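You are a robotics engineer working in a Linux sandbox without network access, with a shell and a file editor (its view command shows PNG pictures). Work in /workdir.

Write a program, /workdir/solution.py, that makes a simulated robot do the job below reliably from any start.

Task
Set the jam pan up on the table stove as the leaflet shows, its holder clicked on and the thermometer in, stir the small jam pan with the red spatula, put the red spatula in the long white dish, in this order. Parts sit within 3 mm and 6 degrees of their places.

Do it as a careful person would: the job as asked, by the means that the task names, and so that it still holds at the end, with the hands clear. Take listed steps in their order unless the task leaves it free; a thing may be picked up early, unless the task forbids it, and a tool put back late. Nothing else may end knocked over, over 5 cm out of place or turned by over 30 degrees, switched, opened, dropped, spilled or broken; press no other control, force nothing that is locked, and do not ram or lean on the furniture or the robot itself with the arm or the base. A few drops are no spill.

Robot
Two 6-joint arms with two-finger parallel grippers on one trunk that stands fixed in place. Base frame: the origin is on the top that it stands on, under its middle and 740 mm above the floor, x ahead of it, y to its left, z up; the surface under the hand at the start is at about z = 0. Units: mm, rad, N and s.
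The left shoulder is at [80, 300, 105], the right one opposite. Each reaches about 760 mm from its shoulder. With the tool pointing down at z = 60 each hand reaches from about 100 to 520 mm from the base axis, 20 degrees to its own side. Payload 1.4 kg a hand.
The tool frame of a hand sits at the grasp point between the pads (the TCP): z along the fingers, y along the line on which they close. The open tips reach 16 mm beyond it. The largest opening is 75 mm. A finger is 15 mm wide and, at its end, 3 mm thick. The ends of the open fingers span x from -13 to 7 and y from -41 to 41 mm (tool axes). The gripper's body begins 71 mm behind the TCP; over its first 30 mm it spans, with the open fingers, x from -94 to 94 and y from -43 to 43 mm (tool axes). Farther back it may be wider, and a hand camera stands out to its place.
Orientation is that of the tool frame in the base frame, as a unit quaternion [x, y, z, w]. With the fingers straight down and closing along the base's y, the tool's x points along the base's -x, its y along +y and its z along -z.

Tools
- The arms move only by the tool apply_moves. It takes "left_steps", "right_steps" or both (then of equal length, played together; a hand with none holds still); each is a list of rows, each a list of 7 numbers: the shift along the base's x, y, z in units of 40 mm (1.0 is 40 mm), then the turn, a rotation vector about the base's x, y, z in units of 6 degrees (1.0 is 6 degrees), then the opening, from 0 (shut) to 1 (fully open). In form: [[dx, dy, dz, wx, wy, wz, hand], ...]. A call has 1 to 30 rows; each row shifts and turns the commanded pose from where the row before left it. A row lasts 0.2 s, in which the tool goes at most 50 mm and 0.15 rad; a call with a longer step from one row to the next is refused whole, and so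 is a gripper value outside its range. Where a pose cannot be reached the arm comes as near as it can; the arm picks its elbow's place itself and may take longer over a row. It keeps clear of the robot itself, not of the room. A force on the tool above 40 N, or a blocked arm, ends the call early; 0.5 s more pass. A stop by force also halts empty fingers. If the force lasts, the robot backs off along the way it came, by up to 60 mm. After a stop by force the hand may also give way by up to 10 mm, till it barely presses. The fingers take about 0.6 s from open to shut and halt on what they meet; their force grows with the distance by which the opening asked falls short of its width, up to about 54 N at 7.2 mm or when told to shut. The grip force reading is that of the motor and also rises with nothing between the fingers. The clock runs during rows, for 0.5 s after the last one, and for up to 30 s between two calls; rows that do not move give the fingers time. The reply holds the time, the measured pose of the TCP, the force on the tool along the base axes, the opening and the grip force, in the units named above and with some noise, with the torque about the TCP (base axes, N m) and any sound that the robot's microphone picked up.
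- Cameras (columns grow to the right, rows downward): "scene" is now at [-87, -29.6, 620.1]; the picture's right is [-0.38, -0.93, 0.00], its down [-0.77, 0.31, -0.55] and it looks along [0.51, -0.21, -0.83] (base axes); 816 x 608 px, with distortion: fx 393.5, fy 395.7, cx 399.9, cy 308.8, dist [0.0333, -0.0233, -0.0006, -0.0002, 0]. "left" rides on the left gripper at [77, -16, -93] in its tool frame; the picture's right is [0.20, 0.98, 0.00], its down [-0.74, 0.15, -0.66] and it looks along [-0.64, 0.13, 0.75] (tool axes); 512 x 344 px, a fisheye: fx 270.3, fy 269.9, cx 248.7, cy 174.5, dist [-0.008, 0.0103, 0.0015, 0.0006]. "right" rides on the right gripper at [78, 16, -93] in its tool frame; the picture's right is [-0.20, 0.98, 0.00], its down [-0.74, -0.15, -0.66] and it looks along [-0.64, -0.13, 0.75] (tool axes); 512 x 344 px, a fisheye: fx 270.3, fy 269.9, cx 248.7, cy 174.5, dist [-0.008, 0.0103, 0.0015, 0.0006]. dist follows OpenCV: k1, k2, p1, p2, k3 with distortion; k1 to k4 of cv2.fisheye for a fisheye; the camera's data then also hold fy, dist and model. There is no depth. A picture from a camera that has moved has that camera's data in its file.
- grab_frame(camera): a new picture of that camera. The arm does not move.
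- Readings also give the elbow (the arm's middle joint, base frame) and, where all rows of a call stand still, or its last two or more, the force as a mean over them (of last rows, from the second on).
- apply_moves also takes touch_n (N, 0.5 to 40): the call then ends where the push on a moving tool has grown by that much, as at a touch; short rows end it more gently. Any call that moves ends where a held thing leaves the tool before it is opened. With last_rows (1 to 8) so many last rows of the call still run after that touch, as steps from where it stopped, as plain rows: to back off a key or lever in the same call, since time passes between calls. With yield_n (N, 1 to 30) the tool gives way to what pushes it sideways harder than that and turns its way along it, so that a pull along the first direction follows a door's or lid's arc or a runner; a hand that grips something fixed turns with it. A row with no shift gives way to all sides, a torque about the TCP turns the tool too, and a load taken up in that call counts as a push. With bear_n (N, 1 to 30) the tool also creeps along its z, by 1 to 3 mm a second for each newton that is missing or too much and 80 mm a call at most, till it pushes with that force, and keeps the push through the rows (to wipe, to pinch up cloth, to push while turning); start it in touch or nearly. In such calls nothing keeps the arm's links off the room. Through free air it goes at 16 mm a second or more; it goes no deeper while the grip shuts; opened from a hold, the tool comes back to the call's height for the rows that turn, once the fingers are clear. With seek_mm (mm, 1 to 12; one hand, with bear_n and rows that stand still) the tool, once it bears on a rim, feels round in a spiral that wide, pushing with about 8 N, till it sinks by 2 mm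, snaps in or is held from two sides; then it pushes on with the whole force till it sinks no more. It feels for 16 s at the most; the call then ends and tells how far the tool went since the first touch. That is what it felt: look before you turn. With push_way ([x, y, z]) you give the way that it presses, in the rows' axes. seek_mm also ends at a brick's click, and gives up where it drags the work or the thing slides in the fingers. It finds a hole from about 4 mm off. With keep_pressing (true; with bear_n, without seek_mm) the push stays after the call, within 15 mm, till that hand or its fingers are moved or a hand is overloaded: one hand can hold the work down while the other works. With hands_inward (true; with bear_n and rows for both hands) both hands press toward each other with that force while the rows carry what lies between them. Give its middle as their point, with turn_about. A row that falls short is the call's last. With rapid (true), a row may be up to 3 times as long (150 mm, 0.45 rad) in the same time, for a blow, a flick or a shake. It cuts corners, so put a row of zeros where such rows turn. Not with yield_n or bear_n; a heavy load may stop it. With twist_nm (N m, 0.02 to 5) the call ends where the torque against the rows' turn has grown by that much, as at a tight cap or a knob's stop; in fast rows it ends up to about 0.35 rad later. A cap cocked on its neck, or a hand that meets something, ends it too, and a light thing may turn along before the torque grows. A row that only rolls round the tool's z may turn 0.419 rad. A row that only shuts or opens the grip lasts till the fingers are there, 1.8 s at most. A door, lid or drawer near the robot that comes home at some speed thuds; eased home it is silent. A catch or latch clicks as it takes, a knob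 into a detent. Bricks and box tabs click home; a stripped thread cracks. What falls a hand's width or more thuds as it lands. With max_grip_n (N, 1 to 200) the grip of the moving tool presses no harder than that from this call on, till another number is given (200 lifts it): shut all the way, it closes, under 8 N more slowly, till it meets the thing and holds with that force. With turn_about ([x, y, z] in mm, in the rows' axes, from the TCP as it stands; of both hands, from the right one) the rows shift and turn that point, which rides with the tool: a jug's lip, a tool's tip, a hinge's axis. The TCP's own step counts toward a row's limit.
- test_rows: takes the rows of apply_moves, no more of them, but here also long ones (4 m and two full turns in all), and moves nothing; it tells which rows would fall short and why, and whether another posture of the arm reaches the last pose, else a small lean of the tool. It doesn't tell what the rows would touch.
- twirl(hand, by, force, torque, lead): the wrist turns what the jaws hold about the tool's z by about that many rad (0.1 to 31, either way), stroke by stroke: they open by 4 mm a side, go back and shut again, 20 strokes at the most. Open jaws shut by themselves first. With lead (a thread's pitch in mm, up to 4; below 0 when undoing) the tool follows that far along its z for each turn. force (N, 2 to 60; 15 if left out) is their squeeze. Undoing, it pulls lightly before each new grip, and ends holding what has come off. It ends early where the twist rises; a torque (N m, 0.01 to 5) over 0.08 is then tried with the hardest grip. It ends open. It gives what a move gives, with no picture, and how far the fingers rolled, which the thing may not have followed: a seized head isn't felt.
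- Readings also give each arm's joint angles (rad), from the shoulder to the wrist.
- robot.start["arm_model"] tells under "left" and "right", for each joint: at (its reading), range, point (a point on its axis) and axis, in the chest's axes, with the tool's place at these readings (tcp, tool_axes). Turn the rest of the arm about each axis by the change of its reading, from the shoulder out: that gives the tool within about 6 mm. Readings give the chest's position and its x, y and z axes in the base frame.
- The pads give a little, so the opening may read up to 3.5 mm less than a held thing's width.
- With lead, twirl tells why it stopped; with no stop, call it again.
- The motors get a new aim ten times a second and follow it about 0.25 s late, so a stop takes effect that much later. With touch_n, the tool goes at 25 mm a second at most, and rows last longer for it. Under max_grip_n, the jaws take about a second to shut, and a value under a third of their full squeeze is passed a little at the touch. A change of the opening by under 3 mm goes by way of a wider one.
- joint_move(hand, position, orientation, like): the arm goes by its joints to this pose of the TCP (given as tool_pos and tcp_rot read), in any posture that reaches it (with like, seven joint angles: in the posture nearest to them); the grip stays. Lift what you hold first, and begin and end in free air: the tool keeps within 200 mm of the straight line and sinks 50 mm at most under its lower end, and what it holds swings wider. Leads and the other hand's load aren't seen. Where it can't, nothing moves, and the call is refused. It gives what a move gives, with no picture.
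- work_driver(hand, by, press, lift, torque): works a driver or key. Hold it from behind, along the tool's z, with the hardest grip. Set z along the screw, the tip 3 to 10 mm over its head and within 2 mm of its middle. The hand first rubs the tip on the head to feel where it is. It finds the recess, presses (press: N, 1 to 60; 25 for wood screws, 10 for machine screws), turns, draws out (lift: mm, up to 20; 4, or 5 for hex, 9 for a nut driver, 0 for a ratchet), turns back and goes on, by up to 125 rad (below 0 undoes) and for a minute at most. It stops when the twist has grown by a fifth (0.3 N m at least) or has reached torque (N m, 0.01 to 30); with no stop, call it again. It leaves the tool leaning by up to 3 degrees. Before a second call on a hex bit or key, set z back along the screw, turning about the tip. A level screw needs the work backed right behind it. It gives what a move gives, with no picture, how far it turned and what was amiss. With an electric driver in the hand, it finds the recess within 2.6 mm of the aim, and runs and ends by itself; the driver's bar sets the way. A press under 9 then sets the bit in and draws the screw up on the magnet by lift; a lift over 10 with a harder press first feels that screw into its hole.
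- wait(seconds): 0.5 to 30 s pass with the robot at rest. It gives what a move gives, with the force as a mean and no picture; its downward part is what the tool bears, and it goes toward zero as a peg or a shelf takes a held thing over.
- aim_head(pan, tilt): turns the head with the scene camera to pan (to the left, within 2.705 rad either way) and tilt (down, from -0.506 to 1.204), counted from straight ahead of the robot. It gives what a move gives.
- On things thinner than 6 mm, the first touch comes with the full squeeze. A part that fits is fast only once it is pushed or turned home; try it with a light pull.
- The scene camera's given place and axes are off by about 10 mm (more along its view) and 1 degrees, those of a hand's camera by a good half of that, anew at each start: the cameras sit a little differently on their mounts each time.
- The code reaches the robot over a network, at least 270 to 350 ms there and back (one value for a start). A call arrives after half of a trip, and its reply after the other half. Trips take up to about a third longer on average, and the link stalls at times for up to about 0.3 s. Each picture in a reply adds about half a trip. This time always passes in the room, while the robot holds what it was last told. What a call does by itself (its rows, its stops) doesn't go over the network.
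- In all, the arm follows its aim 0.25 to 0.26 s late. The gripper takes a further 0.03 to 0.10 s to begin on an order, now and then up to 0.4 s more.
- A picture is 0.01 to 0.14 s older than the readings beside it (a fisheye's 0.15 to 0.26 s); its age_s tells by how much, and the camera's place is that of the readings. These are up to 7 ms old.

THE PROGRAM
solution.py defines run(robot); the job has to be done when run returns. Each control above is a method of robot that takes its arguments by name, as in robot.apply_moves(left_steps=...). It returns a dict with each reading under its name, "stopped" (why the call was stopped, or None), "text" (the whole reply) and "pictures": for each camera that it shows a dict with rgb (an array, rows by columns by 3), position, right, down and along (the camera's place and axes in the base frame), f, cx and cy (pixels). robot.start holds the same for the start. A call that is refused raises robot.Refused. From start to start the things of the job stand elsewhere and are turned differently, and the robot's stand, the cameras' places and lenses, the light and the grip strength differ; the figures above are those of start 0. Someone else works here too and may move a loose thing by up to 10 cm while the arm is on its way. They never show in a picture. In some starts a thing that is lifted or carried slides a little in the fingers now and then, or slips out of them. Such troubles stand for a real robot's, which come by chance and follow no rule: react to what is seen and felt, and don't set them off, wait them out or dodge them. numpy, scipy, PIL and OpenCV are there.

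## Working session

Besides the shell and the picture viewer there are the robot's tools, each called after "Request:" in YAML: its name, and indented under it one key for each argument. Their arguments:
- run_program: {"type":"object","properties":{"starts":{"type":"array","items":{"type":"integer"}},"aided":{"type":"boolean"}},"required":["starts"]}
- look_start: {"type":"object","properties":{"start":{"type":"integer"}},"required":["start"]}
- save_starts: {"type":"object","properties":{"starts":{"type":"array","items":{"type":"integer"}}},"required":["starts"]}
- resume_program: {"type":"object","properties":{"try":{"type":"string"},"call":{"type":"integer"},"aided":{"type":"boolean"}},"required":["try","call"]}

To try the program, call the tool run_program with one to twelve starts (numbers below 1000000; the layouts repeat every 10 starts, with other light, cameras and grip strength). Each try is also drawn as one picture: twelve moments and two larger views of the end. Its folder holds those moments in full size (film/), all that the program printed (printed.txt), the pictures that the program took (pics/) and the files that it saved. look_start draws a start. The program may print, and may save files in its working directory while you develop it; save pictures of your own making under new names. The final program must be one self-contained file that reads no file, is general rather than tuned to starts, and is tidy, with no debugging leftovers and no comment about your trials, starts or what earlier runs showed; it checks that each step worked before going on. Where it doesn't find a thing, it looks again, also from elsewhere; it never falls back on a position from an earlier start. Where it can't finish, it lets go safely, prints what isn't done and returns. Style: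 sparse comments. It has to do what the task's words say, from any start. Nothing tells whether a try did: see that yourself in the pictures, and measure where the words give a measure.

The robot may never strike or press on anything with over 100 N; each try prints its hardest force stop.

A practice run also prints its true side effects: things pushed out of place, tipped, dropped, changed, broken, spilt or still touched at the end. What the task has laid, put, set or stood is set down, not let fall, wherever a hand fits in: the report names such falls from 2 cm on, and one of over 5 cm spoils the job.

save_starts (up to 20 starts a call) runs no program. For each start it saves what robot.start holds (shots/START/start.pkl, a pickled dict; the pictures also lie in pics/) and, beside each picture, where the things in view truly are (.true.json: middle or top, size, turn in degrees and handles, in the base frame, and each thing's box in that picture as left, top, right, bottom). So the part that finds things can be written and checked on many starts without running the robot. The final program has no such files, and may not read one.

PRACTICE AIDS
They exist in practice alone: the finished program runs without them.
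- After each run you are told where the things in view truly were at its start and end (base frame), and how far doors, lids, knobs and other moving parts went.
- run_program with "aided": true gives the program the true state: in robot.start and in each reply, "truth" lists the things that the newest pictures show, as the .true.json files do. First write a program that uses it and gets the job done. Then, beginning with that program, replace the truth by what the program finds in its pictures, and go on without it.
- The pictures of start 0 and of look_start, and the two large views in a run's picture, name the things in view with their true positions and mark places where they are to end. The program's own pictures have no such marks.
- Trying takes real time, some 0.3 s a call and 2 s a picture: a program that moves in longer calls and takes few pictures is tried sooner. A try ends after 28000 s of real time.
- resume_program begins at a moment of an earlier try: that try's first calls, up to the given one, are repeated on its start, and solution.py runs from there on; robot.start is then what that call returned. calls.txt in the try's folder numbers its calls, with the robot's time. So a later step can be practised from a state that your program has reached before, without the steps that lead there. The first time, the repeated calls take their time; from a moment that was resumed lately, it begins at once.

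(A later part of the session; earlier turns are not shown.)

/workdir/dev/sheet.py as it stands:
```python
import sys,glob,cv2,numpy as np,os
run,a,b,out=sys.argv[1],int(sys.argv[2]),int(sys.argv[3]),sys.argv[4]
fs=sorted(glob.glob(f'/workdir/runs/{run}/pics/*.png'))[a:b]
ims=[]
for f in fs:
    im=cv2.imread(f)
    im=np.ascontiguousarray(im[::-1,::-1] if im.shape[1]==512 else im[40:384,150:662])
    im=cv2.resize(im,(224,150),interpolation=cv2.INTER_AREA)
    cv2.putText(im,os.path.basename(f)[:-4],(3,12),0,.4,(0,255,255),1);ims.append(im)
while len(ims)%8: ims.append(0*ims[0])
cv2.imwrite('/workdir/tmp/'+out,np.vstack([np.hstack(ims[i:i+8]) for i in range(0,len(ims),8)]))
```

View /workdir/tmp/s1.png

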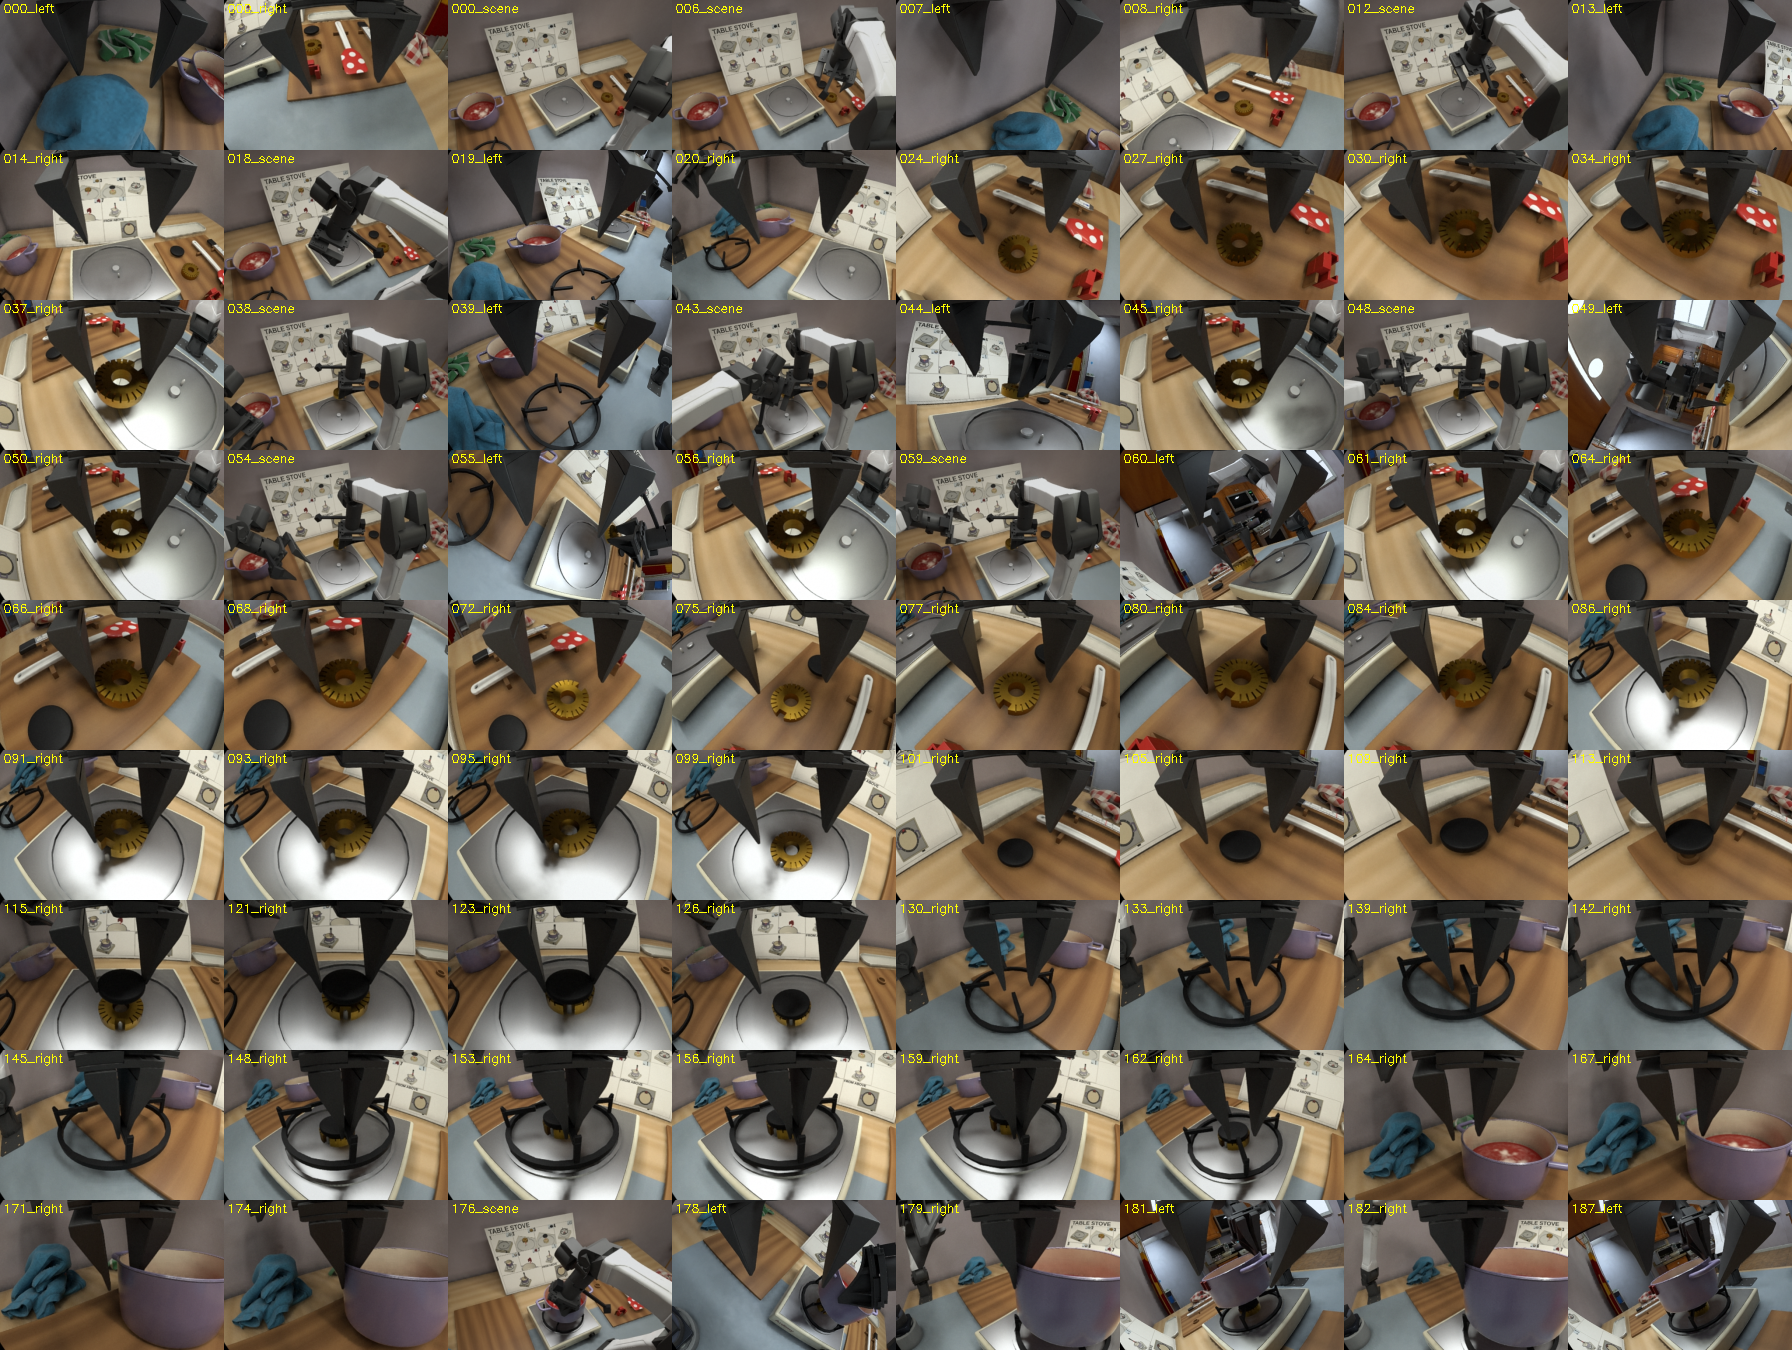

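View /workdir/tmp/s2.png

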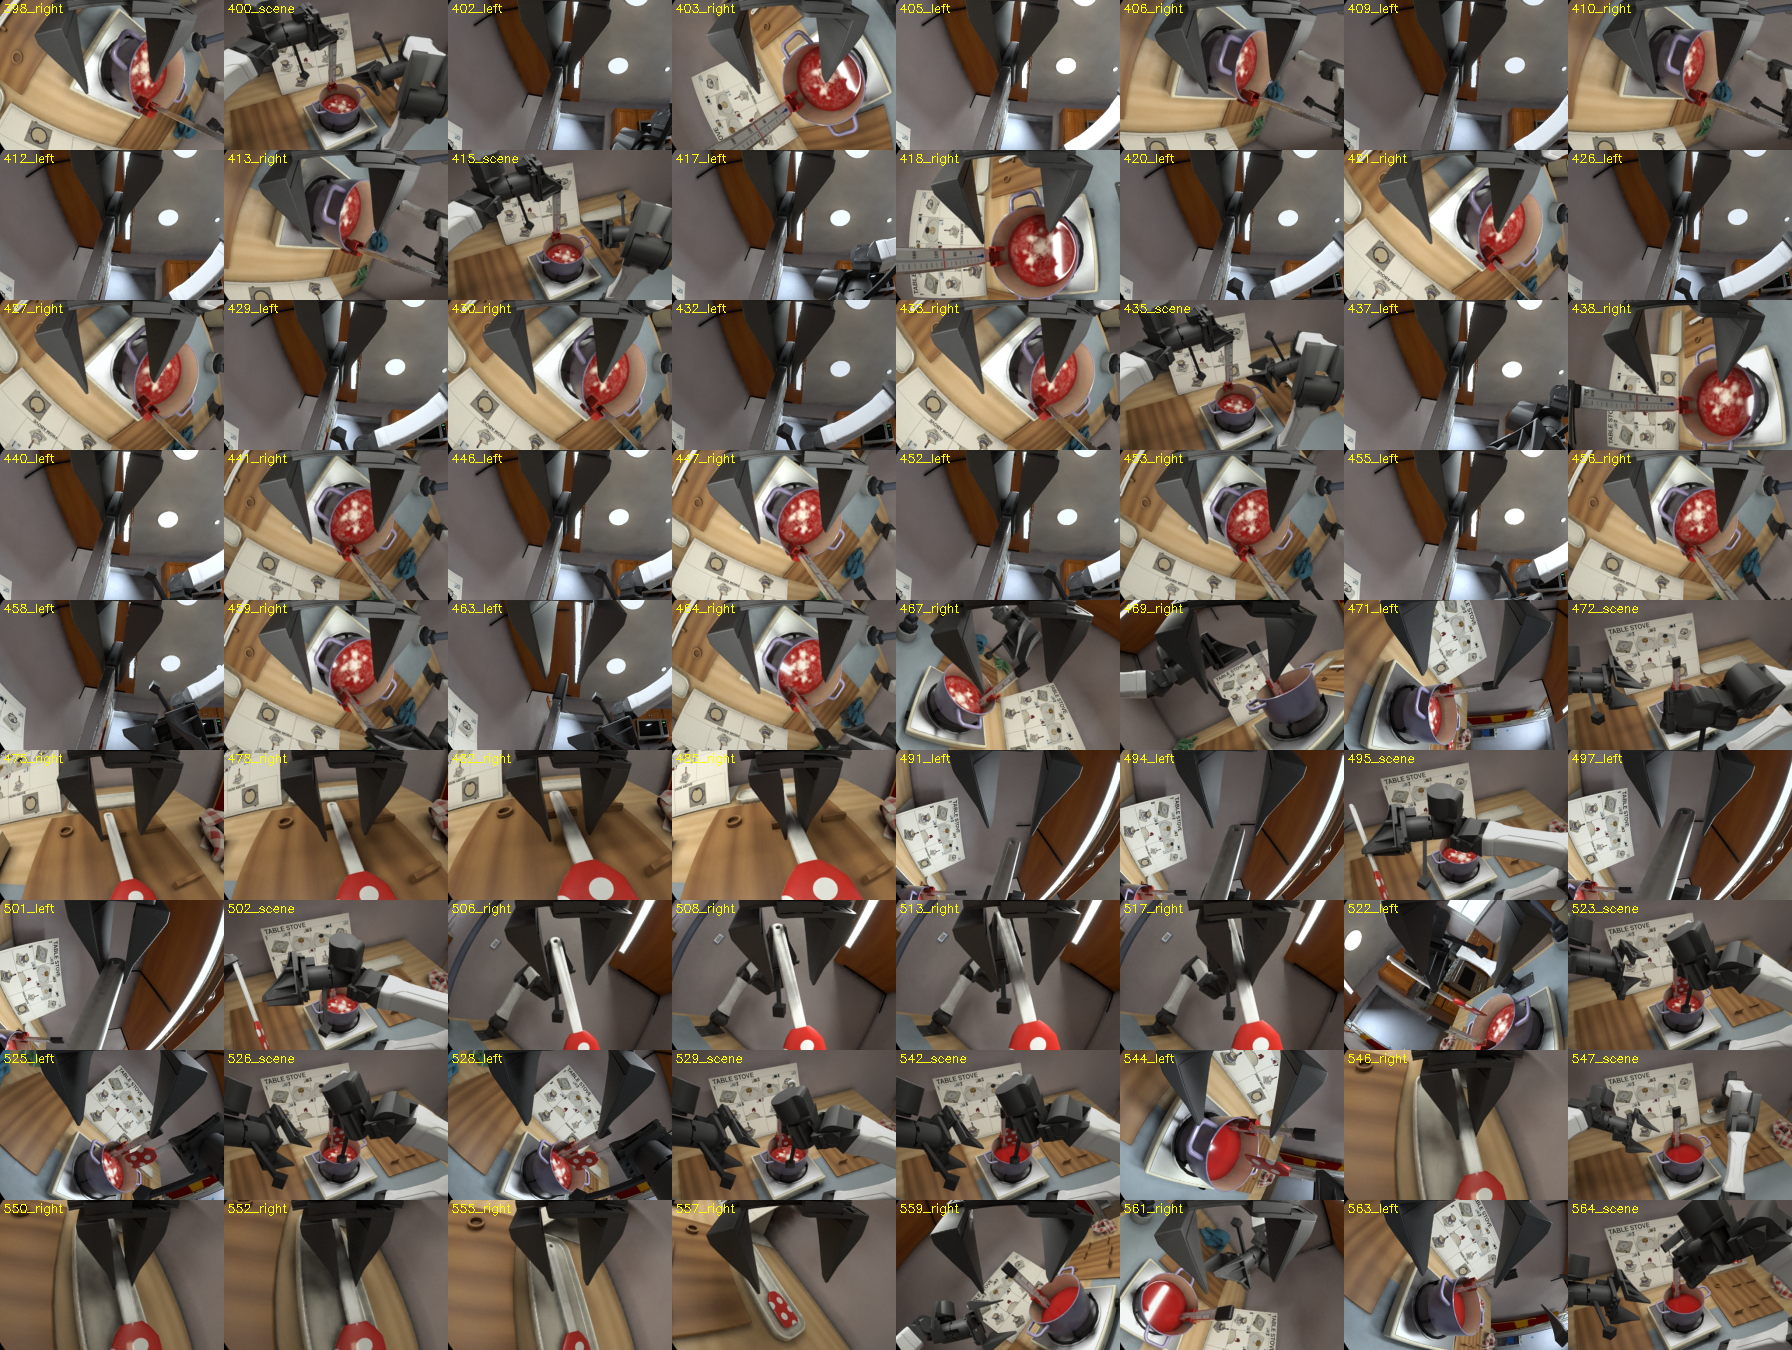

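```bash
cd /workdir/dev; sed -e 's/(224,150)/(160,107)/; s/%8/%12/; s/i+8/i+12/; s/len(ims),8/len(ims),12/' sheet.py > sheet2.py; python sheet.py 047_start246 72 157 s1.png; for s in 248 244 243 241 247; do python sheet2.py 047_start$s 11 180 t$s.png; done
```

```text
(no output)
```

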